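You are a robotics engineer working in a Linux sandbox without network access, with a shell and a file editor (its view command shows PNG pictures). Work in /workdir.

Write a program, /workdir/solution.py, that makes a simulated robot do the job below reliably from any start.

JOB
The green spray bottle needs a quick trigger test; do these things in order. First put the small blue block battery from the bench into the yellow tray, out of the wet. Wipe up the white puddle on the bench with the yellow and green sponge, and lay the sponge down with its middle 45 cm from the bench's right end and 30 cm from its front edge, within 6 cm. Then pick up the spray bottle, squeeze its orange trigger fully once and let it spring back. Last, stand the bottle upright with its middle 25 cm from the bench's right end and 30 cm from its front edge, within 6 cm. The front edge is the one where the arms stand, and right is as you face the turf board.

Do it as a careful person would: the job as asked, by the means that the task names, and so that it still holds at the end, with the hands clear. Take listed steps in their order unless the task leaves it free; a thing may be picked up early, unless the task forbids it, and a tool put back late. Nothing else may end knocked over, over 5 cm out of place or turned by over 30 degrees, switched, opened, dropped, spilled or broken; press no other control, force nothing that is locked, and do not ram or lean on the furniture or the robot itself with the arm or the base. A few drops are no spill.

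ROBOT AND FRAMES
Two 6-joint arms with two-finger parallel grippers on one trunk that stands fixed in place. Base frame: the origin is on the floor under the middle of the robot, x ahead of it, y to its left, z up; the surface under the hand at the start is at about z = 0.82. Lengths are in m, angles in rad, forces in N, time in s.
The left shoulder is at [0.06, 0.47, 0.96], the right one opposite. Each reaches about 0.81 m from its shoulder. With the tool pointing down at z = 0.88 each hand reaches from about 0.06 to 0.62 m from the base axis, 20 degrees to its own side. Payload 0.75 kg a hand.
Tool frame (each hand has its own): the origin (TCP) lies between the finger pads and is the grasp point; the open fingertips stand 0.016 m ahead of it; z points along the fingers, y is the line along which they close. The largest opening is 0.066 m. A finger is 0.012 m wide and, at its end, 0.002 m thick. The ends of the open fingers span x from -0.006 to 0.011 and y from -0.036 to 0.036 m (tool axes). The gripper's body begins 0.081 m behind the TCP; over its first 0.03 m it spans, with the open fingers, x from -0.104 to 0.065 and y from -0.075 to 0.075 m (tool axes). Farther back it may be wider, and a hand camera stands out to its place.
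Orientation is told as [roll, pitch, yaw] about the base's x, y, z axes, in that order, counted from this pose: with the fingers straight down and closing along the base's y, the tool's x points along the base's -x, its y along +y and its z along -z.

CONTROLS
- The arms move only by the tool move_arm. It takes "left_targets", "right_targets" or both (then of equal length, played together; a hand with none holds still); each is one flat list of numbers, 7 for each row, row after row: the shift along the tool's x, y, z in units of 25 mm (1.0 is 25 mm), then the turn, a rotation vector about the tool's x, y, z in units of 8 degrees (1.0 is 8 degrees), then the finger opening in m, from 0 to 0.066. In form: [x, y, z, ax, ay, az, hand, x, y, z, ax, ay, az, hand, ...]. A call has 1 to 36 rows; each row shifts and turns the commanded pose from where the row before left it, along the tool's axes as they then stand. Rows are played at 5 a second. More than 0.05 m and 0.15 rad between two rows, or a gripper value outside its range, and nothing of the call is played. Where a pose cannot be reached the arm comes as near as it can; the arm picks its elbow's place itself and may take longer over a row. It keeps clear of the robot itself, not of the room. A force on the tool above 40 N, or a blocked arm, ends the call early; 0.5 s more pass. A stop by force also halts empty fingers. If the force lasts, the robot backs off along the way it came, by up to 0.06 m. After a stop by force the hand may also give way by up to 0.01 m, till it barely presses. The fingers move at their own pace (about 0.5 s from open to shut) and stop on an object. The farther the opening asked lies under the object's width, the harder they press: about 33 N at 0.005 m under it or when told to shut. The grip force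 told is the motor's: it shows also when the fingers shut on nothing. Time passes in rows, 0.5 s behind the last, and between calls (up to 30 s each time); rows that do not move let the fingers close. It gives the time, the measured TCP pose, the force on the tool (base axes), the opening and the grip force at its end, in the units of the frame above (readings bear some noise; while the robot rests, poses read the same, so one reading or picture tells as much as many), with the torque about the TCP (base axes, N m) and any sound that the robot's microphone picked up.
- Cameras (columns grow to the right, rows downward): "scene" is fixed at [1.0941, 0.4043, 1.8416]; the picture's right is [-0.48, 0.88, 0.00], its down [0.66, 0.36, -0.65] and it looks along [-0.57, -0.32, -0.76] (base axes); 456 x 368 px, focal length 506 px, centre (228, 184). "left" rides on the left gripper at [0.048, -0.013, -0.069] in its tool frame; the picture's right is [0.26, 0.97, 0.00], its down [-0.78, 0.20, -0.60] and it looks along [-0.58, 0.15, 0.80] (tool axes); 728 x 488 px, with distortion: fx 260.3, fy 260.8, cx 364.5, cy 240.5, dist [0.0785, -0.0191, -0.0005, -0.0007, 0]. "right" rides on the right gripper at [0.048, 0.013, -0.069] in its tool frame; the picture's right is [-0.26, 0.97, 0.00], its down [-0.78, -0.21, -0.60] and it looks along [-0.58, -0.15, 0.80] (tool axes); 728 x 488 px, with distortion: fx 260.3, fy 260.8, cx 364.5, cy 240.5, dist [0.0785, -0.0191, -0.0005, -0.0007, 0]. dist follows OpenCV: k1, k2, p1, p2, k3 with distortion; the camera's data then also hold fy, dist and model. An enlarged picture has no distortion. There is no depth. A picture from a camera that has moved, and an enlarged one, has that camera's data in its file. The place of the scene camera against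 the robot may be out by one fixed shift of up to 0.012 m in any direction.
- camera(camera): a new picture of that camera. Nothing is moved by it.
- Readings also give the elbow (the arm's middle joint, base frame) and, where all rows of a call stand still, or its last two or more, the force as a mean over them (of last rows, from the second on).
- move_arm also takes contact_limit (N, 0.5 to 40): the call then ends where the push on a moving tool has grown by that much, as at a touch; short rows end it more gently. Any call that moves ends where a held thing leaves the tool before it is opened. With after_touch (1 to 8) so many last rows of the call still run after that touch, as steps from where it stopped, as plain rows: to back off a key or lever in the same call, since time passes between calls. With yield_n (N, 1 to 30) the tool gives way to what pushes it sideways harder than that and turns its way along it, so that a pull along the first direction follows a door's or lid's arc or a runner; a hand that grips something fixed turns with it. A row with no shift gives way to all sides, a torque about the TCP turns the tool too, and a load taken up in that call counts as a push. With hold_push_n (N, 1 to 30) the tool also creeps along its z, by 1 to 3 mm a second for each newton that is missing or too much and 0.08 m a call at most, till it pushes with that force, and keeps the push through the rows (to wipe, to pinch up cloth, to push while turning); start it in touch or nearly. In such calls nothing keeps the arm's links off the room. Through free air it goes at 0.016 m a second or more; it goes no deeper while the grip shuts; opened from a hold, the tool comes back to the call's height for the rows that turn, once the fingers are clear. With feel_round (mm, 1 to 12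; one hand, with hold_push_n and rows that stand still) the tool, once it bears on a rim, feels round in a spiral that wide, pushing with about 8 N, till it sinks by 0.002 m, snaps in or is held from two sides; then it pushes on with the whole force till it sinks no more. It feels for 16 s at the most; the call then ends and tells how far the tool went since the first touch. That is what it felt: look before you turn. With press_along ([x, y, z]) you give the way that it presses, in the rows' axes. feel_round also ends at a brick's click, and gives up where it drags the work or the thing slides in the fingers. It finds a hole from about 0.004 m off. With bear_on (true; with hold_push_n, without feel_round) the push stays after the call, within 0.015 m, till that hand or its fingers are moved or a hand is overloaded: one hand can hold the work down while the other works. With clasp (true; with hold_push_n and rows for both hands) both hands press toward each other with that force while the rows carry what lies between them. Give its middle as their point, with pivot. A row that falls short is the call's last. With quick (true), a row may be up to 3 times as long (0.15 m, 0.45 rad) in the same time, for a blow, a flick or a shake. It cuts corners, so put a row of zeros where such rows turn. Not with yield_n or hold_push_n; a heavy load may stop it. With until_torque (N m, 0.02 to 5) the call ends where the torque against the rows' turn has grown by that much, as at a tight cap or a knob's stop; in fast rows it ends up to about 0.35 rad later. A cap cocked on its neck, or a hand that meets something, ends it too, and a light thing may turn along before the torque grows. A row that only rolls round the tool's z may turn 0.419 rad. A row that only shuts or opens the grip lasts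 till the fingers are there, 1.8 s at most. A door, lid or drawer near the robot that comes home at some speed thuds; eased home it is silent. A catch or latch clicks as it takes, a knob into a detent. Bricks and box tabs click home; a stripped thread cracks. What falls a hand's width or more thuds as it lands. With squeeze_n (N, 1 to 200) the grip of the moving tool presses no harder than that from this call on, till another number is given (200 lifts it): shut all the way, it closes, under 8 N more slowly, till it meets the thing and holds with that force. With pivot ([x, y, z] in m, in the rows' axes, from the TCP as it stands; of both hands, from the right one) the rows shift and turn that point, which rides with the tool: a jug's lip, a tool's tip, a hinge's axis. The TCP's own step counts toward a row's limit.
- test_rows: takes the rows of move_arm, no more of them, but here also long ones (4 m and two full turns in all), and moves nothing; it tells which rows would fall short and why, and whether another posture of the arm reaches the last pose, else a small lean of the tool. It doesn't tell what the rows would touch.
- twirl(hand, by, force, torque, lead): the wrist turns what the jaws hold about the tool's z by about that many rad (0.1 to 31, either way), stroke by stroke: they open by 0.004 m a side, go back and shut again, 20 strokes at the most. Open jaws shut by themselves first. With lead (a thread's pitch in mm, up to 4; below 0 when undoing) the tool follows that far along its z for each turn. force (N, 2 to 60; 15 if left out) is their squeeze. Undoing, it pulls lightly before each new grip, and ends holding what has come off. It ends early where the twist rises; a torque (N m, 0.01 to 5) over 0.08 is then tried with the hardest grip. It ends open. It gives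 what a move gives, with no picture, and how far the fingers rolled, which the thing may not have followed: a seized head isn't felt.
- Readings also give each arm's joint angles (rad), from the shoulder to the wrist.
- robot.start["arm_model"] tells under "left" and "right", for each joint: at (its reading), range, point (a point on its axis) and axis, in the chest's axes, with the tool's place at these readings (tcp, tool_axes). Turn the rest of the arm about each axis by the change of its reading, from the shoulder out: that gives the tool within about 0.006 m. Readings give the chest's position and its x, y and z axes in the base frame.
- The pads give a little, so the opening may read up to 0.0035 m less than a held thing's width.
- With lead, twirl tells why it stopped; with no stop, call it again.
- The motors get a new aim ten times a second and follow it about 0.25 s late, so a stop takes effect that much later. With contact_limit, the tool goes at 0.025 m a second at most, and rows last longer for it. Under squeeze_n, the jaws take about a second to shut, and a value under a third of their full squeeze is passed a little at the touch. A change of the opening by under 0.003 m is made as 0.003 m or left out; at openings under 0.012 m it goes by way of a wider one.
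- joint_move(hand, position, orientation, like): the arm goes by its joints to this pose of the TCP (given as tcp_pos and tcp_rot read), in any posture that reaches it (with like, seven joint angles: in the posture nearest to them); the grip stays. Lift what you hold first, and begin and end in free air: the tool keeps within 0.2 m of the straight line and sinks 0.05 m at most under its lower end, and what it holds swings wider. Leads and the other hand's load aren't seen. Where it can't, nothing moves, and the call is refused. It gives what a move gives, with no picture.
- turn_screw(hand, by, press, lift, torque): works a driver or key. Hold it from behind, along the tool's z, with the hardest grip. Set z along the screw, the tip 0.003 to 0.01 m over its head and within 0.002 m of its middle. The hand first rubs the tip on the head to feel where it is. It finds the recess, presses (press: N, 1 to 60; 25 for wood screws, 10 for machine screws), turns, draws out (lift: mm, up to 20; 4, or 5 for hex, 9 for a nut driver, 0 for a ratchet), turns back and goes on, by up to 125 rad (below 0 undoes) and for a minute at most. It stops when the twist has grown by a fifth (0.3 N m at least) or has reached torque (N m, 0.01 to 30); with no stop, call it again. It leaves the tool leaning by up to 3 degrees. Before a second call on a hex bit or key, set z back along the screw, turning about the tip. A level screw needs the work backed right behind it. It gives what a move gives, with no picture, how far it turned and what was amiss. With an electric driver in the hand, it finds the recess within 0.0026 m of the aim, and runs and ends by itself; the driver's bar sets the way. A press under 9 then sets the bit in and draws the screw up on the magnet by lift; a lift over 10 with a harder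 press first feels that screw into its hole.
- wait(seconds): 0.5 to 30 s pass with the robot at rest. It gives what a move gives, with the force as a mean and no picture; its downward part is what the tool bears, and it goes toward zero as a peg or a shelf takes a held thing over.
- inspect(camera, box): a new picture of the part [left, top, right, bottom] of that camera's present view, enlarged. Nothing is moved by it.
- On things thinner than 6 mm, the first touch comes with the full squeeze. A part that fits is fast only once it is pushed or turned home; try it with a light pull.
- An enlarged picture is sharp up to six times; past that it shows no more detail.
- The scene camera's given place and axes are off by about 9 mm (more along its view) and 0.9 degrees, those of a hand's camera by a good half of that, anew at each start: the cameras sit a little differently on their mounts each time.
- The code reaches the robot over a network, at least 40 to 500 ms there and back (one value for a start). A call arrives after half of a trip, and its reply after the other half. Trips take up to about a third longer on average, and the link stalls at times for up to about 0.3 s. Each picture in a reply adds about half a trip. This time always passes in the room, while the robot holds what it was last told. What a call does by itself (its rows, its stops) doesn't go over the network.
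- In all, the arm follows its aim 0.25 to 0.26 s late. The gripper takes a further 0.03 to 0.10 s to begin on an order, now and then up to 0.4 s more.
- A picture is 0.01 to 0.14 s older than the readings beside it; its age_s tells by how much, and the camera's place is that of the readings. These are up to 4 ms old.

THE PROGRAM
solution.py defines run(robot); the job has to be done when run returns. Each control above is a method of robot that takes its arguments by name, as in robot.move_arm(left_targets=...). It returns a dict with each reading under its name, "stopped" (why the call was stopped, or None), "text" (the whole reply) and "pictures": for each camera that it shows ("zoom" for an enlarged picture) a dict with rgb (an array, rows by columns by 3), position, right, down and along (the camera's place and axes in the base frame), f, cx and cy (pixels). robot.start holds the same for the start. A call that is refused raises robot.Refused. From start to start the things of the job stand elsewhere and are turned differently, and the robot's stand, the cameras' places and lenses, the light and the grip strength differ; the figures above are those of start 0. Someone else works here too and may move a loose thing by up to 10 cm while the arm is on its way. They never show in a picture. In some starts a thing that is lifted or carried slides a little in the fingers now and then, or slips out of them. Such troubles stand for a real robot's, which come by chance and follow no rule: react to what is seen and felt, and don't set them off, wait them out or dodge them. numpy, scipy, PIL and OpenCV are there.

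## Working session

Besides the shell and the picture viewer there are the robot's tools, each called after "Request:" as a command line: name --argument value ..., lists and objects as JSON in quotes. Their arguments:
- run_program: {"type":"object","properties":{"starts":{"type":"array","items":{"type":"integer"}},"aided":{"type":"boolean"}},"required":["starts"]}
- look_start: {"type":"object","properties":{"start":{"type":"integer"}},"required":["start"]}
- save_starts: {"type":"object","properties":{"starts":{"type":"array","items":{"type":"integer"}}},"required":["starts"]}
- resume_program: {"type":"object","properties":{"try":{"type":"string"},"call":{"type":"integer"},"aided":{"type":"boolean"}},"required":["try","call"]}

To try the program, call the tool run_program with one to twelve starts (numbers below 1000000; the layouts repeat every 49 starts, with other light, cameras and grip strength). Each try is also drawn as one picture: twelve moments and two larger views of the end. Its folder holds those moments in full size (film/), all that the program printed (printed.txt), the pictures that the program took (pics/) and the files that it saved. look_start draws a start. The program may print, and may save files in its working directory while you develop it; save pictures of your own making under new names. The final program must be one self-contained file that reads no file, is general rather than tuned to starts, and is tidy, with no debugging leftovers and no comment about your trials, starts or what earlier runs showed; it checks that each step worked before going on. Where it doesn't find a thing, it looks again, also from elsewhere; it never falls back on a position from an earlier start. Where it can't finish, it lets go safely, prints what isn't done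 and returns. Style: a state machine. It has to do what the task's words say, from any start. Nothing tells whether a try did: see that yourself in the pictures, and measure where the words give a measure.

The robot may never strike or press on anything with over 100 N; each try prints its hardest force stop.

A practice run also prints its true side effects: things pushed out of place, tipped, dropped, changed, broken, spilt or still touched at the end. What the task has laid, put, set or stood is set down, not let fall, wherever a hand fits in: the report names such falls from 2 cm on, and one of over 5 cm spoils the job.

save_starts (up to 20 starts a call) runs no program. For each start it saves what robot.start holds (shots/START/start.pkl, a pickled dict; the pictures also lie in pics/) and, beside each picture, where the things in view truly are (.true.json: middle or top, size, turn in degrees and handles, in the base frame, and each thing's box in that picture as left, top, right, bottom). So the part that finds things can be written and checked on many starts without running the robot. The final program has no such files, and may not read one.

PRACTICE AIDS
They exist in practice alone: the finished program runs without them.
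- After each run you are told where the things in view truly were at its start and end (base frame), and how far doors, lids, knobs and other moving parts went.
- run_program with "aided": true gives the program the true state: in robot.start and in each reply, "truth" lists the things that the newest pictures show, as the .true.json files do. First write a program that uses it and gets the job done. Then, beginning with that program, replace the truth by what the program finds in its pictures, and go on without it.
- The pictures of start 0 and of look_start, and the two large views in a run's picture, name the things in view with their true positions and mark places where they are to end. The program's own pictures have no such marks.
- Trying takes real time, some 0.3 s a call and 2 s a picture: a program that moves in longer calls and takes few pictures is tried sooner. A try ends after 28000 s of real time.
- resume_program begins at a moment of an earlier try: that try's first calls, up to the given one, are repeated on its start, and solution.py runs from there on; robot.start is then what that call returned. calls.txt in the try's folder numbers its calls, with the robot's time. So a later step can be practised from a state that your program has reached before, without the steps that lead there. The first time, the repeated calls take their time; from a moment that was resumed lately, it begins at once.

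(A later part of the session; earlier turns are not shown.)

```bash
cd /workdir; cat src/60_job.py
```

```text
# ---------------------------------------------------------------- the job

STEPS = ('put the battery into the tray', 'wipe up the puddle', 'lay the sponge in its place',
         'squeeze the trigger', 'stand the bottle in its place')
STOW, WIPE, LAY, SQUEEZE, STAND = STEPS
MIDDLES = {'battery': (0.0, 0.0, 0.008), 'sponge': (0.0, 0.0, 0.016), 'bottle': (0.0, 0.0, 0.2)}
# Points on the bench at which the hands look first, and those at which they look when something is missing.
LOOKOUTS = ((0.27, -0.3), (0.52, -0.14), (0.36, -0.04), (0.27, 0.16), (0.53, 0.22))
MORE_LOOKOUTS = ((0.48, -0.35), (0.3, -0.18), (0.6, 0.0), (0.45, 0.08), (0.4, 0.36))
GOAL_LIMIT = 0.047
MOST_VISITS = 10

Held = namedtuple('Held', 'hand name grip')


def chosen(choice, what):
    if choice is None:
        raise Setback(f'no way was found to {what}')
    return choice.result


class Job:
    """A state machine: each state is a method that does one step, checks it and returns the next state."""

    def __init__(self, robot):
        self.robot, self.bench = robot, Bench()
        self.left, self.right = Hand(robot, 'left'), Hand(robot, 'right')
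        self.done = set()
        self.held = None

    def run(self):
        visits, state = Counter(), self.survey
        while state:
            visits[state] += 1
            if state != self.choose and visits[state] > MOST_VISITS:
                state = self.finish
            try:
                state = state()
            except (Setback, self.robot.Refused) as setback:
                print(f'{state.__name__}: {setback}')
                note('SETBACK', state.__name__, setback)
                state = None if state == self.finish else self.recover
        for step in STEPS:
            if step not in self.done:
                print('not done:', step)

    # ------------------------------------------------------------ moving and looking

    def holds(self, hand):
        return self.held is not None and self.held.hand is hand

    def go(self, hand, pose, pace=0.03):
        """Takes a hand, with what it holds, round the obstacles to a pose."""
        load, without = (), []
        if self.holds(hand):
            load, without, pace = load_of(self.held.name, self.held.grip), [self.held.name], min(pace, 0.018)
        Planner(hand, self.bench.blocks(without), hand.width, load).go(pose, pace)

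    def park(self, hand):
        """Takes an empty hand to its own side, high above the bench."""
        shoulder = hand.linkage.shoulder
        pose = Pose([0.27, 0.85 * shoulder[1], 1.12], tool_axes(-0.7 * shoulder[1], 0.2))
        if hand.linkage.solve(hand.read)[4] < 0:
            hand.swing(pose)
        elif np.linalg.norm(hand.pose.p - pose.p) > 0.05:
            self.go(hand, pose)

    def withdraw(self, hand):
        """Opens a hand, draws it back from whatever it is at, and parks it."""
        if hand.opening < OPEN:
            hand.grip(OPEN)
        if abs(hand.pose.R[2, 2]) < 0.35:
            hand.creep(hand.pose.backed(0.05), 0.01)
            hand.move(hand.pose.backed(0.09))
        elif hand.pose.p[2] < 1.06:
            hand.move(hand.pose.above(0.06), pace=0.012)
        self.park(hand)

    def other(self, hand):
        return self.right if hand is self.left else self.left

    def view(self, hand):
        """A hand's view without what it holds."""
        view = hand.look()
        if self.holds(hand):
            view.hide(KINDS[self.held.name].shape, (self.held.grip * hand.mount).inverse(), 8)
        return view

    def look_at(self, hand, point, distance):
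        self.go(hand, chosen(plan_lookout(self.bench, hand, point, distance), 'look at the bench there'))
        return self.view(hand)

    def locate(self, hand, name, view=None):
        """Measures a thing and the hand's error anew; tells whether the thing is about where it was taken to be."""
        view, known, period = view or self.view(hand), self.bench.things[name], KINDS[name].period
        found = [sight(view, name, known.p, 0.03, known.yaw + np.radians([-12, 0, 12]), 0.03)]
        found = list(filter(None, found + sightings(view, name, 0.03)))
        if not found:
            raise Setback(f'the {name} is not in sight')
        best = max(found, key=lambda sighting: sighting.score)
        hand.error += best.correction
        view.tool = nudged(view.tool, best.correction)
        turned = wrap(best.pose.yaw - known.yaw, period)
        self.bench.things[name] = Pose(best.pose.p, turn_z(known.yaw + turned))
        note('locate', name, best.pose.p[:2], 'moved', 1000*(best.pose.p - known.p)[:2], np.degrees(turned), 'score', best.score, 'err', 1000*hand.error[:3], np.degrees(hand.error[3:]))
        return np.linalg.norm(best.pose.p - known.p) < 0.025 and abs(turned) < 0.25

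    def approach(self, hand, name, stations):
        """Goes through poses given in a thing's frame and looks from each; tells whether the thing stayed put."""
        self.park(self.other(hand))
        self.go(hand, self.bench.things[name] * stations[0])
        for station in stations[1:]:
            if not self.locate(hand, name):
                break
            hand.creep(self.bench.things[name] * station, 0.01)
        else:
            if self.locate(hand, name):
                return True
        hand.move(hand.pose.above(0.05), pace=0.015)
        return False

    def take(self, hand, name, opening, width):
        """Shuts the jaws on a thing and lifts it a little."""
        hand.grip(opening)
        if not hand.holding or abs(hand.width - width) > 0.008:
            raise Setback(f'the jaws missed the {name}')
        self.held = Held(hand, name, self.bench.things[name].inverse() * hand.pose)
        hand.creep(hand.pose.raised(0.025), 0.008)
        del self.bench.things[name]
        self.check_grip()

    def check_grip(self):
        """Sees how the thing now sits in the fingers."""
        hand, name, grip = self.held
        if not hand.holding:
            raise Setback(f'the {name} has left the fingers')
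        pose, share = fit_free(hand.look(), KINDS[name].shape, hand.pose * grip.inverse(), MIDDLES[name], 0.015)
        seen = pose.inverse() * hand.pose
        note('in hand', name, share, 1000*(seen.inverse()(MIDDLES[name]) - grip.inverse()(MIDDLES[name])), np.degrees(turn_vector(grip.R.T @ seen.R)))
        if share > 0.7:
            self.held = Held(hand, name, seen)

    def set_down(self, place):
        """Carries what is held to a place on the bench, sets it down there and lets go."""
        hand, name, _ = self.held
        self.go(hand, (place * self.held.grip).raised(0.025))
        self.check_grip()
        hand.touch_down(place * self.held.grip)
        self.bench.things[name] = place
        self.let_go(OPEN)
        self.locate(hand, name)

    def let_go(self, opening):
        hand, name, _ = self.held
        hand.grip(opening)
        self.held = None
        if name == 'bottle':
            hand.creep(hand.pose.backed(0.07), 0.012)
        else:
            hand.creep(hand.pose.raised(0.07), 0.01)

    # ------------------------------------------------------------ states

    def survey(self):
        """Looks the bench over with both hands, and again from elsewhere for what has not been found."""
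        bench = self.bench
        found = {name: [] for name in KINDS if name != 'battery' or STOW not in self.done}
        views = {self.right: [], self.left: []}
        for points in (lambda: LOOKOUTS, lambda: self.hints(set(found) - set(bench.things)), lambda: MORE_LOOKOUTS):
            for point in sorted(points(), key=lambda point: point[1]):
                hand = self.left if point[1] > 0.03 else self.right
                self.park(self.other(hand))
                lookout = plan_lookout(bench, hand, point, 0.36)
                if lookout:
                    self.go(hand, lookout.result)
                    views[hand].append(hand.look())
                    for name in found:
                        found[name] += sightings(views[hand][-1], name, 0.06)
            groups = {name: agreeing(found[name], KINDS[name].period) for name in found}
            errors, things = adjust(views, {name: group for name, group in groups.items() if group}, 0.06)
            for hand, error in errors.items():
                hand.error += error
            bench.update(things, views[self.right] + views[self.left])
            note('survey', {k: np.round([*p.p[:2], np.degrees(p.yaw)], 3).tolist() for k, p in things.items()}, [len(g) for k, g in groups.items()], bench.front, bench.right, bench.wet is not None and (len(bench.wet), bench.wet.mean(0)[:2].round(3).tolist()), [h.error[2:3].round(4).tolist() + np.degrees(h.error[3:]).round(1).tolist() + [h.mount_found] for h in views])
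            if len(things) == len(found) and bench.wet is not None:
                return self.review
        raise Setback('not everything has been found')

    def hints(self, names):
        """Where the scene camera sees the things that the hands have not found."""
        view = View(self.robot.camera(camera='scene')['pictures']['scene'])
        return [sighting.pose.p for name in names for sighting in sightings(view, name, 0.01)[:1]]

    def review(self):
        """Takes back what the survey shows to be out of place; with nothing left, the job is at its end."""
        for step, name in ((LAY, 'sponge'), (STAND, 'bottle')):
            if self.bench.off_goal(name) > GOAL_LIMIT:
                self.done.discard(step)
        return self.finish if self.done == set(STEPS) else self.choose

    def choose(self):
        """Picks the next step from what is done and what is in hand."""
        name = self.held and self.held.name
        if name == 'battery':
            return self.stow_battery if self.holds(self.left) else self.hand_on
        if name == 'sponge':
            return self.lay_sponge if WIPE in self.done else self.wipe
        if name == 'bottle':
            if LAY not in self.done:
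                return self.put_bottle_aside
            return self.stand_bottle if SQUEEZE in self.done else self.squeeze_trigger
        for step, state in ((STOW, self.pick_battery), (LAY, self.pick_sponge), (STAND, self.pick_bottle)):
            if step not in self.done:
                return state
        return self.survey

    def pick_battery(self):
        bench, left, right = self.bench, self.left, self.right
        if bench.tray_room is None:
            self.park(right)
            view = self.look_at(left, bench.things['tray'].p, 0.22)
            self.locate(left, 'tray', view)
            bench.map_tray([view])
        hand, choice = left, plan_battery(bench, left, lambda grip: plan_tray(bench, left, grip))
        if choice is None:
            hand, choice = right, plan_battery(bench, right, lambda grip: plan_relay(bench, right, left, 'battery', grip))
        if choice is None:
            return self.pick_bottle
        grip, width = choice.result, battery_width(choice.result)
        note('battery plan', hand.side, choice.cost, azl(grip))
        hand.opening = min(OPEN, width + 0.024)
        if not self.approach(hand, 'battery', [grip.above(0.09), grip.above(0.03)]):
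            return self.pick_battery
        hand.settle(bench.things['battery'] * grip, 0.002)
        self.take(hand, 'battery', 0.0, width)
        return self.choose

    def hand_on(self):
        """Lays what is held where the left hand can reach it well."""
        hand, name, grip = self.held
        self.set_down(chosen(plan_relay(self.bench, hand, self.left, name, grip), f'hand the {name} on'))
        return self.choose

    def stow_battery(self):
        bench, hand = self.bench, self.left
        choice = plan_tray(bench, hand, self.held.grip)
        if choice is None:
            return self.hand_on
        note('tray plan', choice.cost, choice.result.p, azl(choice.result))
        battery = choice.result * self.held.grip.inverse()
        if not self.approach(hand, 'tray', [choice.result.raised(0.08), choice.result.raised(0.045)]):
            return self.stow_battery
        self.check_grip()
        hand.touch_down(bench.things['tray'] * battery * self.held.grip)
        self.let_go(hand.width + 0.01)
        hand.opening = OPEN
        view = self.look_at(hand, bench.things['tray'].p, 0.22)
        self.locate(hand, 'tray', view)
        if not bench.battery_in_tray([view]):
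            raise Setback('the battery is not in the tray')
        self.done.add(STOW)
        return self.choose

    def pick_sponge(self):
        bench, hand = self.bench, self.left

        def later(grip):
            lay = plan_goal(bench, hand, 'sponge', grip)
            return lay if WIPE in self.done else lay and both(lay, plan_strokes(bench, hand, grip))

        choice = plan_sponge(bench, hand, later)
        if choice is None:
            return self.pick_bottle
        entry = choice.result
        note('sponge plan', choice.cost, azl(entry[-1]))
        hand.opening = OPEN
        if not self.approach(hand, 'sponge', entry[:3]):
            return self.pick_sponge
        sponge = bench.things['sponge']
        hand.settle(sponge * entry[3])
        hand.settle(sponge * entry[4], 0.002)
        hand.creep(sponge * entry[5])
        pushed = sponge.shifted(sponge.R[:, 1] * entry[6].p[1])
        seen, share = fit_free(hand.look(), SPONGE, pushed, MIDDLES['sponge'], 0.01)
        note('sponge entry', share, 1000*pushed.inverse()(seen.p), np.degrees(turn_vector(pushed.R.T @ seen.R)))
        if share < 0.6 or abs(seen.R[2, 1]) > np.radians(5):
            raise Setback('a finger has come down on the sponge')
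        hand.creep(sponge * entry[6])
        bench.things['sponge'] = pushed
        self.take(hand, 'sponge', 0.044, 0.046)
        return self.choose

    def wipe(self):
        bench, hand = self.bench, self.held.hand
        choice = plan_strokes(bench, hand, self.held.grip)
        strokes = chosen(choice, 'wipe the puddle')
        note('wipe plan', choice.cost, np.degrees(strokes[0].yaw), [p.p[:2].round(3).tolist() for p in strokes])
        self.go(hand, (strokes[0] * self.held.grip).raised(0.025))
        self.check_grip()
        grip = self.held.grip
        hand.touch_down(strokes[0] * grip)
        pressed = hand.pose.p[2] - (strokes[0] * grip).p[2]
        note('pressed', pressed)
        for stroke in strokes[1:]:
            hand.creep((stroke * grip).raised(pressed), 0.008, free=False)
            note('stroke', 1000*(hand.pose.p - (stroke * grip).p))
        hand.creep(hand.pose.raised(0.025), 0.008)
        self.check_grip()
        self.go(hand, (chosen(plan_goal(bench, hand, 'sponge', grip), 'lay the sponge down') * grip).raised(0.025))
        bench.things['sponge'] = hand.pose * grip.inverse()
        wet, shown = bench.still_wet([self.look_at(self.other(hand), bench.wet.mean(axis=0), 0.36)])
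        del bench.things['sponge']
        self.park(self.other(hand))
        note('still wet', len(wet), shown)
        if len(wet):
            bench.wet = wet
        else:
            self.done.add(WIPE)
        return self.choose

    def lay_sponge(self):
        hand, name, grip = self.held
        self.set_down(chosen(plan_goal(self.bench, hand, name, grip), 'lay the sponge down'))
        if self.bench.off_goal(name) < GOAL_LIMIT:
            self.done.add(LAY)
        return self.choose

    def pick_bottle(self):
        """Takes the bottle by its head: for the test, to stand it, or to put it aside."""
        bench, hand = self.bench, self.right

        def later(grip):
            stand = plan_goal(bench, hand, 'bottle', grip)
            return stand if SQUEEZE in self.done else stand and both(stand, plan_squeeze(bench, hand, self.left, grip))

        choice = (LAY in self.done and plan_bottle(bench, hand, later)
                  or plan_bottle(bench, hand, lambda grip: plan_aside(bench, hand, grip)))
        grip = chosen(choice, 'take the bottle')
        note('bottle plan', choice.cost, azl(grip))
        hand.opening = OPEN
        if not self.approach(hand, 'bottle', [grip.backed(0.07), grip.backed(0.04)]):
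            return self.pick_bottle
        hand.settle(bench.things['bottle'] * grip, 0.002)
        self.take(hand, 'bottle', 0.0, 0.0237)
        return self.choose

    def put_bottle_aside(self):
        hand, _, grip = self.held
        self.set_down(chosen(plan_aside(self.bench, hand, grip), 'put the bottle aside'))
        return self.choose

    def squeeze_trigger(self):
        """The right hand holds the bottle up, and the left pinches its trigger against its neck."""
        holder, pincher = self.right, self.left
        choice = plan_squeeze(self.bench, holder, pincher, self.held.grip)
        if choice is None:
            return self.put_bottle_aside
        self.park(pincher)
        self.go(holder, choice.result.raised(0.025 - SQUEEZE_LIFT) * self.held.grip)
        holder.creep(choice.result * self.held.grip, 0.01)
        self.check_grip()
        bottle = holder.pose * self.held.grip.inverse()
        pincher.opening = OPEN
        pincher.swing((bottle * PINCH).backed(0.14))
        for back, radius in ((0.14, 0.05), (0.08, 0.015), (0.048, 0.01), (0.028, 0.01)):
            pincher.creep((bottle * PINCH).backed(back), 0.01)
            seen, share = fit_free(pincher.look(), BOTTLE, bottle, (0.0, 0.0, 0.17), radius)
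            note('pinch look', share, 1000*(seen([0, 0, .17]) - bottle([0, 0, .17])), np.degrees(turn_vector(seen.R @ bottle.R.T)))
            if share < 0.5:
                raise Setback('the bottle is not seen where it is held')
            bottle = seen
        pincher.settle((bottle * PINCH).backed(0.028))
        pincher.creep(bottle * PINCH, 0.006)
        pincher.grip(0.0)
        if 'click' in pincher.reply['text'] or 0.04 < pincher.width < 0.053:
            self.done.add(SQUEEZE)
        self.withdraw(pincher)
        return self.choose

    def stand_bottle(self):
        hand, name, grip = self.held
        hand.creep(hand.pose.raised(BENCH_Z + 0.025 - (hand.pose * grip.inverse()).p[2]), 0.01)
        self.set_down(chosen(plan_goal(self.bench, hand, name, grip), 'stand the bottle in its place'))
        if self.bench.off_goal(name) < GOAL_LIMIT:
            self.done.add(STAND)
        return self.choose

    def recover(self):
        """Frees the hands after a setback, so that the bench can be looked over anew."""
        if self.held and not self.held.hand.holding:
            self.held = None
        for hand in (self.left, self.right):
            if not self.holds(hand):
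                self.withdraw(hand)
        return self.put_by if self.held else self.survey

    def put_by(self):
        hand, name, grip = self.held
        spots = spots_near((hand.pose * grip.inverse()).p, 0.15, 0.03)
        self.set_down(chosen(plan_placing(self.bench, hand, name, grip, spots), f'put the {name} by'))
        return self.survey

    def finish(self):
        """Sets down whatever is still held and takes both hands clear."""
        if self.held and self.held.hand.holding:
            hand, name, grip = self.held
            hand.touch_down(resting(name, hand.pose * grip.inverse(), BENCH_Z) * grip)
        self.held = None
        for hand in (self.left, self.right):
            self.withdraw(hand)


def run(robot):
    Job(robot).run()
```

```bash
cd /workdir; cat src/20_shapes.py src/30_vision.py
```

```text
# ---------------------------------------------------------------- shapes
# A shape is a list of convex parts (colour, corners). Its origin is on the bench under its middle.

BATTERY = [('print', box((-0.0223, 0.0223), (-0.013, 0.013), (0.0, 0.017)))]
TRAY = [('yellow', box((-0.075, 0.075), (-0.06, 0.06), (0.0, 0.04)))]
SPONGE = [('yellow', rounded(0.0945, 0.064, 0.0085, (0.002, 0.025))),
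          ('green', rounded(0.0945, 0.064, 0.0085, (0.026, 0.0315)))]
# The bottle's x runs from its neck toward the nozzle.
BOTTLE = [('green', np.vstack([oval(0.0816, 0.051, (0.003, 0.079), 2.6), oval(0.072, 0.0475, (0.091,), 2.4),
                               oval(0.0256, 0.0256, (0.138,))])),
          ('green', oval(0.027, 0.027, (0.135, 0.162))),
          ('orange', oval(0.033, 0.033, (0.162, 0.181))),
          ('orange', oval(0.0217, 0.0217, (0.181, 0.1945))),
          ('orange', slab([(0.0395, 0.202), (0.0317, 0.200), (0.0424, 0.1735), (0.0472, 0.1735)], 0.0128)),
          ('orange', slab([(0.0472, 0.1735), (0.0424, 0.1735), (0.0396, 0.1555), (0.0438, 0.1555)], 0.0128)),
          ('white', slab([(0.044, 0.225), (-0.0233, 0.2215), (-0.030, 0.217), (-0.035, 0.205), (-0.018, 0.192),
                          (0.012, 0.1945), (0.044, 0.204)], 0.023)),
          ('white', slab([(-0.035, 0.205), (-0.040, 0.186), (-0.034, 0.1805), (-0.018, 0.192)], 0.023)),
          ('orange', box((0.045, 0.058), (-0.0075, 0.0075), (0.207, 0.222)))]

# The colour to look for, the height and the size of that colour's patch, and the turn after which it looks the same.
Kind = namedtuple('Kind', 'shape colour height size period')
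KINDS = {'battery': Kind(BATTERY, 'blue', 0.012, 0.03, np.pi), 'tray': Kind(TRAY, 'yellow', 0.02, 0.125, np.pi),
         'sponge': Kind(SPONGE, 'green', 0.03, 0.072, np.pi), 'bottle': Kind(BOTTLE, 'green', 0.07, 0.08, 2 * np.pi)}

# A finger, in the tool's frame, with its pad at y = 0.
BLADE = np.vstack([box((-0.0025, 0.0074), (0.0001, 0.0019), (0.0176,)), box((-0.0211, 0.0217), (0.0052,), (-0.035,)),
                   box((-0.02, 0.0181), (0.0249,), (-0.035,))])
FINGER_ROOT = np.vstack([BLADE[4:], box((-0.028, 0.028), (0.006, 0.027), (-0.046, -0.058)),
                         box((-0.02, 0.02), (0.008, 0.027), (-0.078,))])


def fingers(opening, parts=(BLADE, FINGER_ROOT)):
    """The two fingers as a shape in the tool's frame."""
    return [('dark', (part + [0, opening / 2, 0]) * [1, side, 1]) for side in (1, -1) for part in parts]


FINGERTIP = np.array([0.0074, 0.0, 0.0176])
GRIPPER_BODY = np.vstack([lattice((-0.033, 0.033), (-0.075, 0.075), (-0.1, -0.078), 0.023),
                          lattice((-0.11, -0.05), (-0.025, 0.025), (-0.14, -0.085), 0.028),
                          lattice((0.045, 0.068), (-0.03, 0.03), (-0.095, -0.068), 0.028)])


def finger_points(opening):
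    """Points along the edges of both fingers."""
    blade = [BLADE[tip] + share * (BLADE[root] - BLADE[tip])
             for tip, root in ((0, 4), (2, 5), (1, 6), (3, 7)) for share in (0.0, 0.25, 0.5, 0.75)]
    return np.vstack([corners for _, corners in fingers(opening, (np.array(blade), FINGER_ROOT))])


# ---------------------------------------------------------------- pictures

WOOD_RGB = np.array([205.0, 178.0, 140.0], np.float32)


def ramp(value, zero, one):
    return np.clip((value - zero) / (one - zero), 0.0, 1.0)


class View:
    """One picture without distortion, as maps that tell how well each pixel fits each colour."""

    def __init__(self, picture, wood=None):
        rgb = np.ascontiguousarray(picture['rgb'])
        self.height, self.width = rgb.shape[:2]
        self.focal = np.array([picture['f'], picture.get('fy', picture['f'])], float)
        self.centre = np.array([picture['cx'], picture['cy']], float) - 0.5
        self.seen = np.ones(rgb.shape[:2], np.uint8)
        if picture.get('dist') is not None:
            K = np.array([[self.focal[0], 0, self.centre[0]], [0, self.focal[1], self.centre[1]], [0, 0, 1]])
            maps = cv2.initUndistortRectifyMap(K, np.array(picture['dist'], float), None, K,
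                                               (self.width, self.height), cv2.CV_32FC1)
            rgb = cv2.remap(rgb, *maps, cv2.INTER_LINEAR, borderMode=cv2.BORDER_REPLICATE)
            self.seen = cv2.remap(self.seen, *maps, cv2.INTER_NEAREST)
        axes = np.column_stack([picture['right'], picture['down'], picture['along']])
        self.tool = Pose(picture['position'], Rotation.from_matrix(axes).as_matrix())
        self.mount = Pose(np.zeros(3), np.eye(3))
        self.rgb = cv2.GaussianBlur(rgb.astype(np.float32), (0, 0), 0.7)
        self.wood = self._wood_colour(wood)
        self.colour = self._colour_maps()

    @property
    def camera(self):
        return self.tool * self.mount

    def _wood_colour(self, known):
        """The bench's colour in this picture, which sets the white balance."""
        sample = self.rgb[::4, ::4].reshape(-1, 3)
        r, g, b = sample.T
        if known is None:
            like = (r > 80) & (g > 0.75 * r) & (g < 1.03 * r) & (b > 0.62 * g) & (b < 0.93 * g) & (r < 252)
        else:
            tint = np.log((sample + 1) / known)
            like = (np.ptp(tint, axis=1) < 0.1) & (np.abs(tint[:, 1]) < 0.6) & (r < 252)
        if like.mean() < 0.04:
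            return WOOD_RGB if known is None else known
        return np.median(sample[like], axis=0)

    def _colour_maps(self):
        balanced = self.rgb * (WOOD_RGB / self.wood)
        r, g, b = cv2.split(balanced + 8)
        red, blue, light = np.log(r / g), np.log(b / g), balanced.max(axis=2) / WOOD_RGB[0]
        glare = ramp(self.rgb.min(axis=2), 235, 250)
        lit = ramp(light, 0.08, 0.16)
        warm = ramp(blue, -0.36, -0.56) * ramp(red, -0.15, 0.0) * lit
        grey = np.maximum(ramp(blue, -0.17, -0.08) * ramp(red, -0.22, -0.1), glare)
        dark = ramp(light, 0.55, 0.25)
        return {'green': ramp(red, -0.03, -0.3) * ramp(blue, -0.03, -0.15) * lit,
                'yellow': warm,
                'orange': warm * ramp(red + 0.1 * blue, 0.0, 0.12),
                'white': grey * ramp(light, 0.35, 0.6),
                'blue': ramp(blue, 0.06, 0.2) * ramp(red, -0.05, -0.2) * lit,
                'print': np.maximum(ramp(blue, -0.17, -0.06), glare),
                'dark': dark,
                'wood': (1 - ramp(np.abs(blue + 0.24), 0.07, 0.13)) * (1 - ramp(np.abs(red - 0.14), 0.06, 0.12))
                * ramp(light, 0.3, 0.45)}

    def pixels(self, points):
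        """Where points given in the camera's frame show."""
        return points[..., :2] / np.maximum(points[..., 2:], 0.004) * self.focal + self.centre

    def project(self, points):
        return self.pixels(self.camera.inverse()(points))

    def on_level(self, pixels, z):
        """The points at height z that show at these pixels."""
        flat = (np.asarray(pixels, float) - self.centre) / self.focal
        rays = np.concatenate([flat, np.ones_like(flat[..., :1])], axis=-1) @ self.camera.R.T
        return self.camera.p + rays * ((z - self.camera.p[2]) / np.minimum(rays[..., 2:], -0.02))

    def outlines(self, shape, relative):
        """(colour, corners, pixels) of each part's outline, the farthest part first."""
        found = []
        for colour, corners in shape:
            points = relative(corners)
            if points[:, 2].max() > 0.01:
                pixels = np.clip(self.pixels(points), -8000, 8000)
                hull = cv2.convexHull(pixels.astype(np.float32), returnPoints=False)[:, 0]
                found.append((-np.linalg.norm(points.mean(axis=0)), colour, corners[hull], pixels[hull]))
        return [part[1:] for part in sorted(found, key=lambda part: part[0])]

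    def cover(self, shape, relative, grow=0):
        """Mask of the pixels that a shape covers."""
        mask = np.zeros((self.height, self.width), np.uint8)
        for _, _, pixels in self.outlines(shape, relative):
            fill(mask, pixels, 1)
        return cv2.dilate(mask, np.ones((2 * grow + 1,) * 2, np.uint8)) if grow else mask

    def hide(self, shape, relative, grow):
        self.seen = self.seen & (1 - self.cover(shape, relative, grow))


def fill(image, pixels, value):
    cv2.fillConvexPoly(image, np.round(pixels * 8).astype(np.int32), value, shift=3)


def sample(image, pixels, nearest=False):
    grid = np.ascontiguousarray(np.atleast_3d(pixels).reshape(len(pixels), -1, 2), np.float32)
    values = cv2.remap(image, grid, None, cv2.INTER_NEAREST if nearest else cv2.INTER_LINEAR)
    return values.reshape(pixels.shape[:-1] + image.shape[2:])


def outline_points(view, shape, relative):
    """Points along the edges at which a shape's colour ends: (colour, points, pixels, outward normals)."""
    parts = view.outlines(shape, relative)
    number = {colour: k + 1 for k, colour in enumerate(dict.fromkeys(colour for colour, _ in shape))}
    labels = np.zeros((view.height, view.width), np.uint8)
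    for colour, _, pixels in parts:
        fill(labels, pixels, number[colour])
    for colour, corners, pixels in parts:
        sides = np.roll(pixels, -1, axis=0) - pixels
        lengths = np.linalg.norm(sides, axis=1) + 1e-9
        ends = np.cumsum(lengths)
        along = np.arange(1.0, ends[-1], max(3.0, ends[-1] / 400))
        if not len(along):
            continue
        side = np.searchsorted(ends, along)
        share = 1 - (ends[side] - along) / lengths[side]
        points = corners[side] + share[:, None] * (np.roll(corners, -1, axis=0) - corners)[side]
        normals = sides[side][:, ::-1] * [1, -1] / lengths[side, None]
        at = view.pixels(relative(points))
        keep = ((sample(labels, at - 1.5 * normals, True) == number[colour])
                & (sample(labels, at + 2.5 * normals, True) != number[colour])
                & (sample(view.seen, at + 3 * normals, True) > 0) & (sample(view.seen, at - 3 * normals, True) > 0))
        if keep.any():
            yield colour, points[keep], at[keep], normals[keep]


def match_edges(view, shape, relative, reach):
    """Seeks each outline point's edge in the picture within reach pixels: points, normals, targets, found."""
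    steps = np.arange(-reach - 3, reach + 4)
    matches = []
    for colour, points, at, normals in outline_points(view, shape, relative):
        line = at[:, None] + steps[None, :, None] * normals[:, None]
        profile, seen = sample(view.colour[colour], line), sample(view.seen, line, True)
        n = len(steps) - 6
        drop = sum(profile[:, k:k + n] - profile[:, 6 - k:6 - k + n] for k in range(3)) / 3
        drop = drop * seen[:, :n] * seen[:, 6:]
        best = np.argmax(drop * (1 - 0.3 * np.abs(steps[3:-3]) / reach), axis=1)
        rough = at + steps[3:-3][best, None] * normals
        across = sample(view.rgb, rough[:, None] + np.arange(-3, 4)[None, :, None] * normals[:, None])
        contrast = (across[:, 0] - across[:, -1])[:, None]
        falls = np.maximum(-(np.diff(across, axis=1) * contrast).sum(axis=2), 0) ** 2 + 1e-9
        offset = falls @ np.arange(-2.5, 3) / falls.sum(axis=1)
        matches.append((points, normals, rough + offset[:, None] * normals, drop[np.arange(len(best)), best] > 0.3))
    if not matches:
        return np.zeros((0, 3)), np.zeros((0, 2)), np.zeros((0, 2)), np.zeros(0, bool)
    return tuple(np.concatenate(column) for column in zip(*matches))


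def misses(view, relative, points, normals, targets):
    return ((view.pixels(relative(points)) - targets) * normals).sum(axis=1)


def improve(matches, values, spread, widths):
    """One robust least-squares step for numbers that are expected within spread of zero.

    Each match is (view, edges, which, place): place() makes the shape's pose in that camera's frame
    from the numbers with the indices in which.
    """
    all_slopes, all_misses = [], []
    for view, edges, which, place in matches:
        own = values[which]
        tried = np.array([misses(view, place(own + nudge), *edges)
                          for nudge in np.vstack([0 * own, 1e-5 * np.eye(len(own))])])
        all_slopes.append(np.zeros((tried.shape[1], len(values))))
        all_slopes[-1][:, which] = (tried[1:] - tried[0]).T / 1e-5
        all_misses.append(tried[0])
    slopes, miss = np.vstack(all_slopes), np.concatenate(all_misses)
    step = np.zeros(len(values))
    for width in widths:
        weights = 0.3 / (1 + ((miss + slopes @ step) / max(width, 1.0)) ** 2) ** 2 / max(1.0, widths[-1]) ** 2
        normal = slopes.T @ (slopes * weights[:, None]) + np.diag(spread ** -2)
        step = -np.linalg.solve(normal, slopes.T @ (weights * miss) + values / spread ** 2)
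    return values + step


Fit = namedtuple('Fit', 'values share edges')


def fit_edges(view, shape, place, spread, reaches=(20, 14, 10, 6, 4, 4)):
    """Fits the numbers of place() so that a shape's outline lies on the picture's edges.

    Gives the numbers, the share of the visible outline that then lies on edges, and those edges.
    """
    values = np.zeros(len(spread))
    for reach in reaches:
        *edges, found = match_edges(view, shape, place(values), reach)
        values = improve([(view, [column[found] for column in edges], np.arange(len(values)), place)],
                         values, np.array(spread), reach * np.array([0.6, 0.4, 0.25, 0.25]))
    *edges, found = match_edges(view, shape, place(values), 4)
    good = found & (np.abs(misses(view, place(values), *edges)) < 2.5)
    return Fit(values, float(good.sum() / max(len(good), 1)), [column[good] for column in edges])


def overlap(view, shape, relative):
    """How well the picture has a shape's colours where the shape would show, and how much of it is in view."""
    parts = view.outlines(shape, relative)
    labels = np.zeros((view.height, view.width), np.uint8)
    for k, (_, _, pixels) in enumerate(parts):
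        fill(labels, pixels, k + 1)
    shown = labels * view.seen
    if shown.sum() == 0:
        return 0.0, 0.0
    area = max(np.count_nonzero(labels), max(cv2.contourArea(pixels.astype(np.float32)) for _, _, pixels in parts))
    agree = sum(view.colour[colour][shown == k + 1].sum() for k, (colour, _, _) in enumerate(parts))
    return float(agree / np.count_nonzero(shown)), float(np.count_nonzero(shown) / area)


def slide(view, shape, poses, anchor, radius):
    """Slides each pose's outline over the picture, by up to radius at the anchor point.

    Gives (score, pose, the pixel to which the anchor went) for each, the best first.
    """
    relative = view.camera.inverse()
    depth = relative(anchor)[2]
    placed = [view.outlines(shape, relative * pose) for pose in poses]
    if depth < 0.03 or not all(placed):
        return []
    middle = view.project(anchor)
    pixels = np.vstack([part[2] for parts in placed for part in parts])
    low, high = np.maximum(pixels.min(axis=0), middle - 400), np.minimum(pixels.max(axis=0), middle + 400)
    scale = min(1.0, 80 / (high - low).max())
    margin = int(min(radius / depth, 1.0) * view.focal[0] * scale) + 1
    size = np.ceil((high - low) * scale).astype(int) + 1
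    crop = np.array([[scale, 0, margin - low[0] * scale], [0, scale, margin - low[1] * scale]])
    votes = {colour: cv2.warpAffine((2 * view.colour[colour] - 1) * view.seen * (3 if colour == 'orange' else 1),
                                    crop, tuple(size + 2 * margin))
             for colour in dict(shape)}
    found = []
    for pose, parts in zip(poses, placed):
        labels = np.zeros(size[::-1], np.uint8)
        for colour, _, outline in parts:
            fill(labels, (outline - low) * scale, list(votes).index(colour) + 1)
        score = sum(cv2.matchTemplate(vote, (labels == k + 1).astype(np.float32), cv2.TM_CCORR)
                    for k, vote in enumerate(votes.values()))
        _, best, _, at = cv2.minMaxLoc(score)
        if best > 0:
            found.append((best, pose, middle + (np.array(at) - margin) / scale))
    return sorted(found, key=lambda item: -item[0])


def search_bench(view, shape, spot, radius, yaws):
    """The two poses on the bench near a spot at which a shape best covers its colours."""
    level = BENCH_Z + 0.7 * max(corners[:, 2].max() for _, corners in shape)
    chosen = []
    for _, pose, pixel in slide(view, shape, [Pose.on_bench(spot[0], spot[1], yaw) for yaw in yaws],
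                                np.array([spot[0], spot[1], level]), radius):
        if len(chosen) < 2 and all(abs(wrap(pose.yaw - other.yaw)) > 0.6 for other in chosen):
            chosen.append(Pose.on_bench(*view.on_level(pixel, level)[:2], pose.yaw))
    return chosen


# The pose of a thing on the bench in one view, and what that tells about the height and tilt of the hand.
Sighting = namedtuple('Sighting', 'view pose correction edges score')


def sight(view, name, spot, radius, yaws, tilt):
    """The best fit of a thing that stands on the bench near a spot, or None; tilt is the doubt in the hand's."""
    shape, best = KINDS[name].shape, None
    for pose in search_bench(view, shape, spot, radius, yaws):
        def place(values, pose=pose):
            return (nudged(view.tool, np.r_[0, 0, values[3:], 0]) * view.mount).inverse() * pose.moved(values)

        fit = fit_edges(view, shape, place, [0.02, 0.02, 0.3, 0.005, tilt, tilt])
        agree, shown = overlap(view, shape, place(fit.values))
        score = fit.share ** 2 * agree * np.sqrt(shown * len(fit.edges[0]))
        if (fit.share > 0.55 and agree > 0.55 and shown > 0.25 and len(fit.edges[0]) > 10
                and abs(fit.values[3]) < 0.02 and (best is None or score > best.score)):
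            best = Sighting(view, pose.moved(fit.values), np.r_[0, 0, fit.values[3:], 0], fit.edges, score)
    return best


def sightings(view, name, tilt):
    """Every place in a view at which a patch of a thing's colour fits that thing, the best first."""
    kind, found = KINDS[name], []
    mask = cv2.morphologyEx((view.colour[kind.colour] > 0.5).astype(np.uint8) & view.seen, cv2.MORPH_CLOSE,
                            np.ones((5, 5), np.uint8))
    _, _, stats, middles = cv2.connectedComponentsWithStats(mask)
    for area, middle in zip(stats[1:, cv2.CC_STAT_AREA], middles[1:]):
        spot = view.on_level(middle, BENCH_Z + kind.height)
        size = np.sqrt(area) * view.camera.inverse()(spot)[2] / view.focal[0]
        if area > 12 and 0.35 < size / kind.size < 2.2 and 0.12 < spot[0] < 0.8 and -0.6 < spot[1] < 0.65:
            found.append(sight(view, name, spot, 0.7 * kind.size, np.arange(0, kind.period, np.pi / 12), tilt))
    return sorted(filter(None, found), key=lambda sighting: -sighting.score)


def agreeing(found, period):
    """The strongest group of sightings that show a thing at one place and turn, the best first."""
    found = sorted(found, key=lambda sighting: -sighting.score)
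    groups = [[lead] + [other for other in found if other.view is not lead.view
                        and np.linalg.norm(other.pose.p - lead.pose.p) < 0.06
                        and abs(wrap(other.pose.yaw - lead.pose.yaw, period)) < 0.35] for lead in found]
    return max(groups, key=lambda group: sum(sighting.score for sighting in group), default=[])


def adjust(views, groups, tilt):
    """Fits the errors of both hands and the poses of the things to all sightings at once.

    views holds each hand's views and groups each thing's sightings. The views are corrected;
    the result is each hand's error and each thing's pose.
    """
    spread, matches = [], []

    def unknowns(*spreads):
        spread.extend(spreads)
        return list(range(len(spread) - len(spreads), len(spread)))

    of_hand = {hand: unknowns(0.004, 0.004, 0.006, tilt, tilt, tilt) for hand in views}
    of_view = {view: of_hand[hand] + unknowns(0.002, 0.002, 0.003, 0.012, 0.012, 0.012)
               for hand in views for view in views[hand]}
    of_thing = {name: unknowns(0.05, 0.05, 0.3) for name in groups}
    for name, group in groups.items():
        lead = group[0].pose
        for view, pose, _, edges, _ in group:
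            twin = lead.moved([0, 0, pose.yaw - lead.yaw - wrap(pose.yaw - lead.yaw, KINDS[name].period)])

            def place(values, view=view, twin=twin):
                return (nudged(view.tool, values[:6] + values[6:12]) * view.mount).inverse() * twin.moved(values[12:])

            matches.append((view, edges, of_view[view] + of_thing[name], place))
    values = np.zeros(len(spread))
    for width in (40, 15, 6, 3, 2) if matches else ():
        values = improve(matches, values, np.array(spread), [width] * 2)
    for view, which in of_view.items():
        view.tool = nudged(view.tool, values[which[:6]] + values[which[6:]])
    return ({hand: values[which] for hand, which in of_hand.items()},
            {name: groups[name][0].pose.moved(values[which]) for name, which in of_thing.items()})


def fit_free(view, shape, guess, middle, radius):
    """Fits a shape in all six ways near a guess, turning it about its point middle: the pose and the edges' share."""
    anchor = guess(middle)
    for _, _, pixel in slide(view, shape, [guess], anchor, radius):
        anchor = view.camera(np.append((pixel - view.centre) / view.focal, 1) * view.camera.inverse()(anchor)[2])

    def pose(values):
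        return nudged(Pose(anchor, guess.R), values) * Pose(-np.array(middle), np.eye(3))

    fit = fit_edges(view, shape, lambda values: view.camera.inverse() * pose(values), [0.008] * 3 + [0.06] * 3)
    return pose(fit.values), fit.share


def colour_at(views, colour, points, things):
    """How well points have a colour, as the views show that see them past the things, and how well they are seen."""
    total, weight = np.zeros(points.shape[:-1]), np.zeros(points.shape[:-1])
    for view in views:
        clear = view.seen
        for name, pose in things.items():
            clear = clear & (1 - view.cover(KINDS[name].shape, view.camera.inverse() * pose, 5))
        local = view.camera.inverse()(points)
        pixels = np.clip(view.pixels(local), -1e4, 1e4)
        steepness = (view.camera.p[2] - points[..., 2]) / np.linalg.norm(local, axis=-1)
        sharpness = sample(clear, pixels, True) * (local[..., 2] > 0.03) * np.clip(steepness, 0, 1) ** 3
        total += sharpness * sample(view.colour[colour], pixels)
        weight += sharpness
    return total / (weight + 1e-9), weight


def level_grid(x, y, step, z=BENCH_Z):
    xs, ys = np.meshgrid(np.arange(*x, step), np.arange(*y, step), indexing='ij')
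    return np.dstack([xs, ys, np.full_like(xs, z)])


def wood_begins(wood, weight, places):
    """The place along the first axis at which the bench's wood begins, or None."""
    seen = weight > 0.1
    profile = ((2 * wood - 1) * seen).sum(axis=1) / (seen.sum(axis=1) + 5)
    steps = np.correlate(profile, np.repeat([-1.0, 1.0], 8) / 16, 'valid')
    best = int(np.argmax(steps))
    return float(places[best + 7:best + 9].mean()) if steps[best] > 0.55 else None
```

```bash
cd /workdir; cat src/55_bench.py harness.py sm.sh t19.py rec.py pics.py; ls runs | tail -12
```

```text
# ---------------------------------------------------------------- the bench

WORLD = Pose(np.zeros(3), np.eye(3))
# Where the middles have to end: so far from the bench's front edge and so far from its right end.
GOALS = {'sponge': (0.30, 0.45), 'bottle': (0.30, 0.25)}
TRAY_FLOOR = 0.003
TRAY_WALLS = [('yellow', box(x, y, (0.0, 0.04))) for side in (1, -1)
              for x, y in (((0.072 * side, 0.075 * side), (-0.06, 0.06)), ((-0.075, 0.075), (0.057 * side, 0.06 * side)))]
TRAY_GRID = level_grid((-0.074, 0.075), (-0.06, 0.061), 0.002, 0.011)


def patches(mask, least):
    """The masks of the connected patches with at least so many cells, the largest first."""
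    _, labels, stats, _ = cv2.connectedComponentsWithStats(mask.astype(np.uint8))
    areas = stats[1:, cv2.CC_STAT_AREA]
    return [labels == k + 1 for k in np.argsort(-areas) if areas[k] >= least]


class Bench:
    """What has been seen of the bench: its edges, the things on it, the puddle and the room in the tray."""

    def __init__(self):
        self.things = {}
        self.front = self.right = self.wet = self.tray_room = None

    def goal(self, name):
        return np.array([self.front, self.right]) + GOALS[name]

    def off_goal(self, name):
        return float(np.linalg.norm(self.things[name].p[:2] - self.goal(name)))

    def blocks(self, without=()):
        """The obstacles; beyond the strip where the job's things lie, the bench counts as crowded."""
        found = [block(WORLD, (0.74, -1, 0), (1.5, 1, 2))]
        if self.front is None or 'tray' not in self.things:
            found.append(block(WORLD, (0.15, -1, 0), (1.5, 1, BENCH_Z + 0.17)))
        else:
            back = max(self.front + 0.4, self.things.get('battery', WORLD).p[0] + 0.055)
            left = self.things['tray'].p[1]
            found = [block(WORLD, (self.front + 0.55, -1, 0), (1.5, 1, 2)),
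                     block(WORLD, (back, -1, 0), (1.5, 1, BENCH_Z + 0.135)),
                     block(WORLD, (self.front, left + 0.24, 0), (1.5, 1, BENCH_Z + 0.17))]
        if 'bottle' not in self.things and 'bottle' not in without:
            found.append(block(WORLD, (0.15, -0.6, 0), (1.5, 0.08, BENCH_Z + 0.228)))
        for name, pose in self.things.items():
            if name not in without:
                found += blocks_of(TRAY_WALLS if name == 'tray' else KINDS[name].shape, pose)
        return found

    def update(self, things, views):
        """Takes over what a survey has found, and seeks the edges and the puddle as long as they are unknown."""
        if 'tray' in things and 'tray' in self.things:
            turned = things['tray'].yaw - self.things['tray'].yaw
            things['tray'] = things['tray'].moved([0, 0, wrap(turned, np.pi) - turned])
        self.things = things
        if self.front is None:
            grid = level_grid((0.08, 0.45), (-0.3, 0.4), 0.004)
            self.front = wood_begins(*colour_at(views, 'wood', grid, things), grid[:, 0, 0])
        if self.front is not None and self.right is None:
            grid = level_grid((self.front + 0.02, self.front + 0.35), (-0.7, -0.15), 0.004).swapaxes(0, 1)
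            self.right = wood_begins(*colour_at(views, 'wood', grid, things), grid[:, 0, 1])
        if self.right is not None and self.wet is None and 'bottle' in things:
            grid = level_grid((self.front + 0.01, self.front + 0.38), (self.right + 0.02, self.right + 0.8), 0.004)
            white, weight = colour_at(views, 'white', grid, things)
            for patch in patches((white > 0.5) & (weight > 0.1), 100)[:1]:
                self.wet = grid[patch]

    def still_wet(self, views):
        """The white points round where the puddle was, and the share of that area which the views show."""
        grid = level_grid(*zip(self.wet.min(axis=0)[:2] - 0.03, self.wet.max(axis=0)[:2] + 0.03), 0.003)
        white, weight = colour_at(views, 'white', grid, self.things)
        wet = sum(patches((white > 0.5) & (weight > 0.1), 4), np.zeros(white.shape, bool))
        return grid[wet], float(np.mean(weight[8:-8, 8:-8] > 0.1))

    def map_tray(self, views):
        """Notes for each point of the tray's floor how far off the nearest fitting lies."""
        yellow, weight = colour_at(views, 'yellow', self.things['tray'](TRAY_GRID), {})
        taken = (yellow < 0.5) | (weight < 0.05)
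        self.tray_room = 0.002 * cv2.distanceTransform((~taken).astype(np.uint8), cv2.DIST_L2, 5)

    def room_in_tray(self, points):
        """The room at points that are given in the tray's frame."""
        cells = (points[..., 1::-1] - TRAY_GRID[0, 0, 1::-1]) / 0.002
        return sample(self.tray_room, cells)

    def battery_in_tray(self, views):
        points = self.things['tray'](TRAY_GRID[2:-2, 2:-2]) + 0.009 * UP
        blue, white = (colour_at(views, colour, points, {})[0] for colour in ('blue', 'white'))
        return bool(patches(blue + white > 0.5, 100))

# ======== development harness
import pickle as _pk, time as _tm
_LOG=[]
np.set_printoptions(suppress=True,linewidth=200)
def note(*a): open('log.txt','a').write(' '.join(str(np.round(x,3 if np.abs(x).max(initial=0)<1 else 1)) if isinstance(x,(np.ndarray,float)) else str(x) for x in a)+'\n')
class _Rec:
    def __init__(s,r): s._r=r; s.start=r.start; s.Refused=r.Refused; s._keep('start',{},r.start)
    def _keep(s,name,kw,rep):
        rep=dict(rep); rep['pictures']={k:{**p,'rgb':cv2.imencode('.png',np.ascontiguousarray(p['rgb']))[1]} for k,p in rep.get('pictures',{}).items()}
        _LOG.append((name,kw,rep))
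    def __getattr__(s,name):
        def call(**kw):
            rep=getattr(s._r,name)(**kw); s._keep(name,kw,rep)
            if name!='camera' and name!='inspect':
                h='left' if 'left_targets' in kw or kw.get('hand')=='left' else 'right'
                extra=[l for l in rep['text'].split('\n') if not l.startswith(('left_','right_','time','chest')) and 'joints allow' not in l]
                note(f'  #{len(_LOG)-1}',rep['time'],h[0],len(kw.get(h+'_targets',[]))//7,{k:v for k,v in kw.items() if 'targets' not in k} or '',rep[h+'_tcp_pos'],'F',rep[h+'_ft_force'],'w',rep[h+'_grip_width'],rep[h+'_gripper_force'],extra or '')
            else: note(f'  #{len(_LOG)-1}',name,kw)
            return rep
        return call
_run=run
def run(robot):
    try: _run(_Rec(robot))
    finally: _pk.dump(_LOG,open('rec.pkl','wb')); note('cpu',_tm.process_time())
def azl(g): return f"az{np.degrees(np.arctan2(-g.R[0,1],g.R[1,1])):.0f} ln{np.degrees(np.arccos(-g.R[2,2])):.0f}"
#!/bin/sh
# short log of runs: sm.sh RUNPREFIX [pattern]
for d in /workdir/runs/$1*; do echo "== $(basename $d)"; grep -E "${2:-^(survey|SETBACK|.* plan|still|sponge entry|cpu)|heard|left the|stopped}" $d/log.txt | cut -c1-${3:-210}; grep -v "^[a-z_]*: " $d/printed.txt | tail -12; done
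from dev import *
import glob
def lags(d):
    L=pickle.load(open(d+'/rec.pkl','rb')); s=L[0][2]
    chest=Pose(s['chest position'],np.array(s['chest axes']).T)
    lk={h:Linkage(s['arm_model'][h],chest) for h in('left','right')}
    aim={h:tcp(s,h) for h in lk}; out=[]
    for n,(name,kw,rep) in enumerate(L):
        if name=='joint_move':
            aim[kw['hand']]=Pose(kw['position'],Rotation.from_euler('xyz',kw['orientation']).as_matrix()@TOOL_DOWN); continue
        if name!='move_arm': continue
        h='left' if 'left_targets' in kw else 'right'
        for r in np.reshape(kw[h+'_targets'],(-1,7)): aim[h]=aim[h]*Pose(r[:3]*.025,turn(r[3:6]*np.radians(8)))
        rd=tcp(rep,h)
        if rep['stopped'] or 'out of reach' in rep['text']: aim[h]=rd; continue
        q=rep[h+'_joint angles']; J=lk[h].jacobian(q,rd.p)
        out.append((n,h,np.array(q),np.linalg.solve(J,gap(aim[h],rd)),-J.T@np.r_[rep[h+'_ft_force'],rep[h+'_ft_torque']],rd,aim[h],rep))
    return out
if __name__=='__main__':
  for d in sorted(glob.glob('runs/01[5-9]*')):
    o=lags(d)
    for h in ('left','right'):
        A=np.array([r[3] for r in o if r[1]==h and abs(r[2][5])>.3]); T=np.array([r[4] for r in o if r[1]==h and abs(r[2][5])>.3])
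        s=''
        for j in (0,1,2,4):
            k,b=np.polyfit(A[:,j],T[:,j],1); res=np.std(T[:,j]-k*A[:,j]-b)
            s+=f' | j{j} k{k:.0f} b{b:.2f} r{res:.2f} T[{np.percentile(T[:,j],5):.1f},{np.percentile(T[:,j],95):.1f}]'
        print(d[5:],h[0],s)
  for r in lags('runs/016_start6'):
    if 120<r[0]<139: print(r[0],r[2][[1,3]],'lag',(1000*r[3]).round(),'tau',r[4].round(1),'aim',r[6].p,'read',r[5].p)
import pickle, cv2, numpy as np
def load(run):
    L=pickle.load(open(f'runs/{run}/rec.pkl','rb'))
    for _,_,rep in L:
        for p in rep['pictures'].values(): p['rgb']=cv2.imdecode(p['rgb'],1)
    return L
import sys
from mont import *
from rec import load
import cv2
run=sys.argv[1]; L=load(run)
k=float(sys.argv[3]) if len(sys.argv)>3 else .5; cols=int(sys.argv[4]) if len(sys.argv)>4 else 4
sel=[]
for s in sys.argv[2].split(','):
    a=s.split('-'); sel+=range(int(a[0]),min(int(a[-1])+1,len(L)))
P=[(f'{n} {c}',p['rgb']) for n in sel for c,p in L[n][2]['pictures'].items()]
mont([cv2.resize(im,None,fx=k*488/im.shape[0],fy=k*488/im.shape[0],interpolation=cv2.INTER_AREA) for _,im in P],cols,'v/z.png',[n for n,_ in P])
010_start4
011_start4
012_start4
013_start11
014_start4
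015_start4
016_start0
016_start1
016_start2
016_start3
016_start5
016_start6
```

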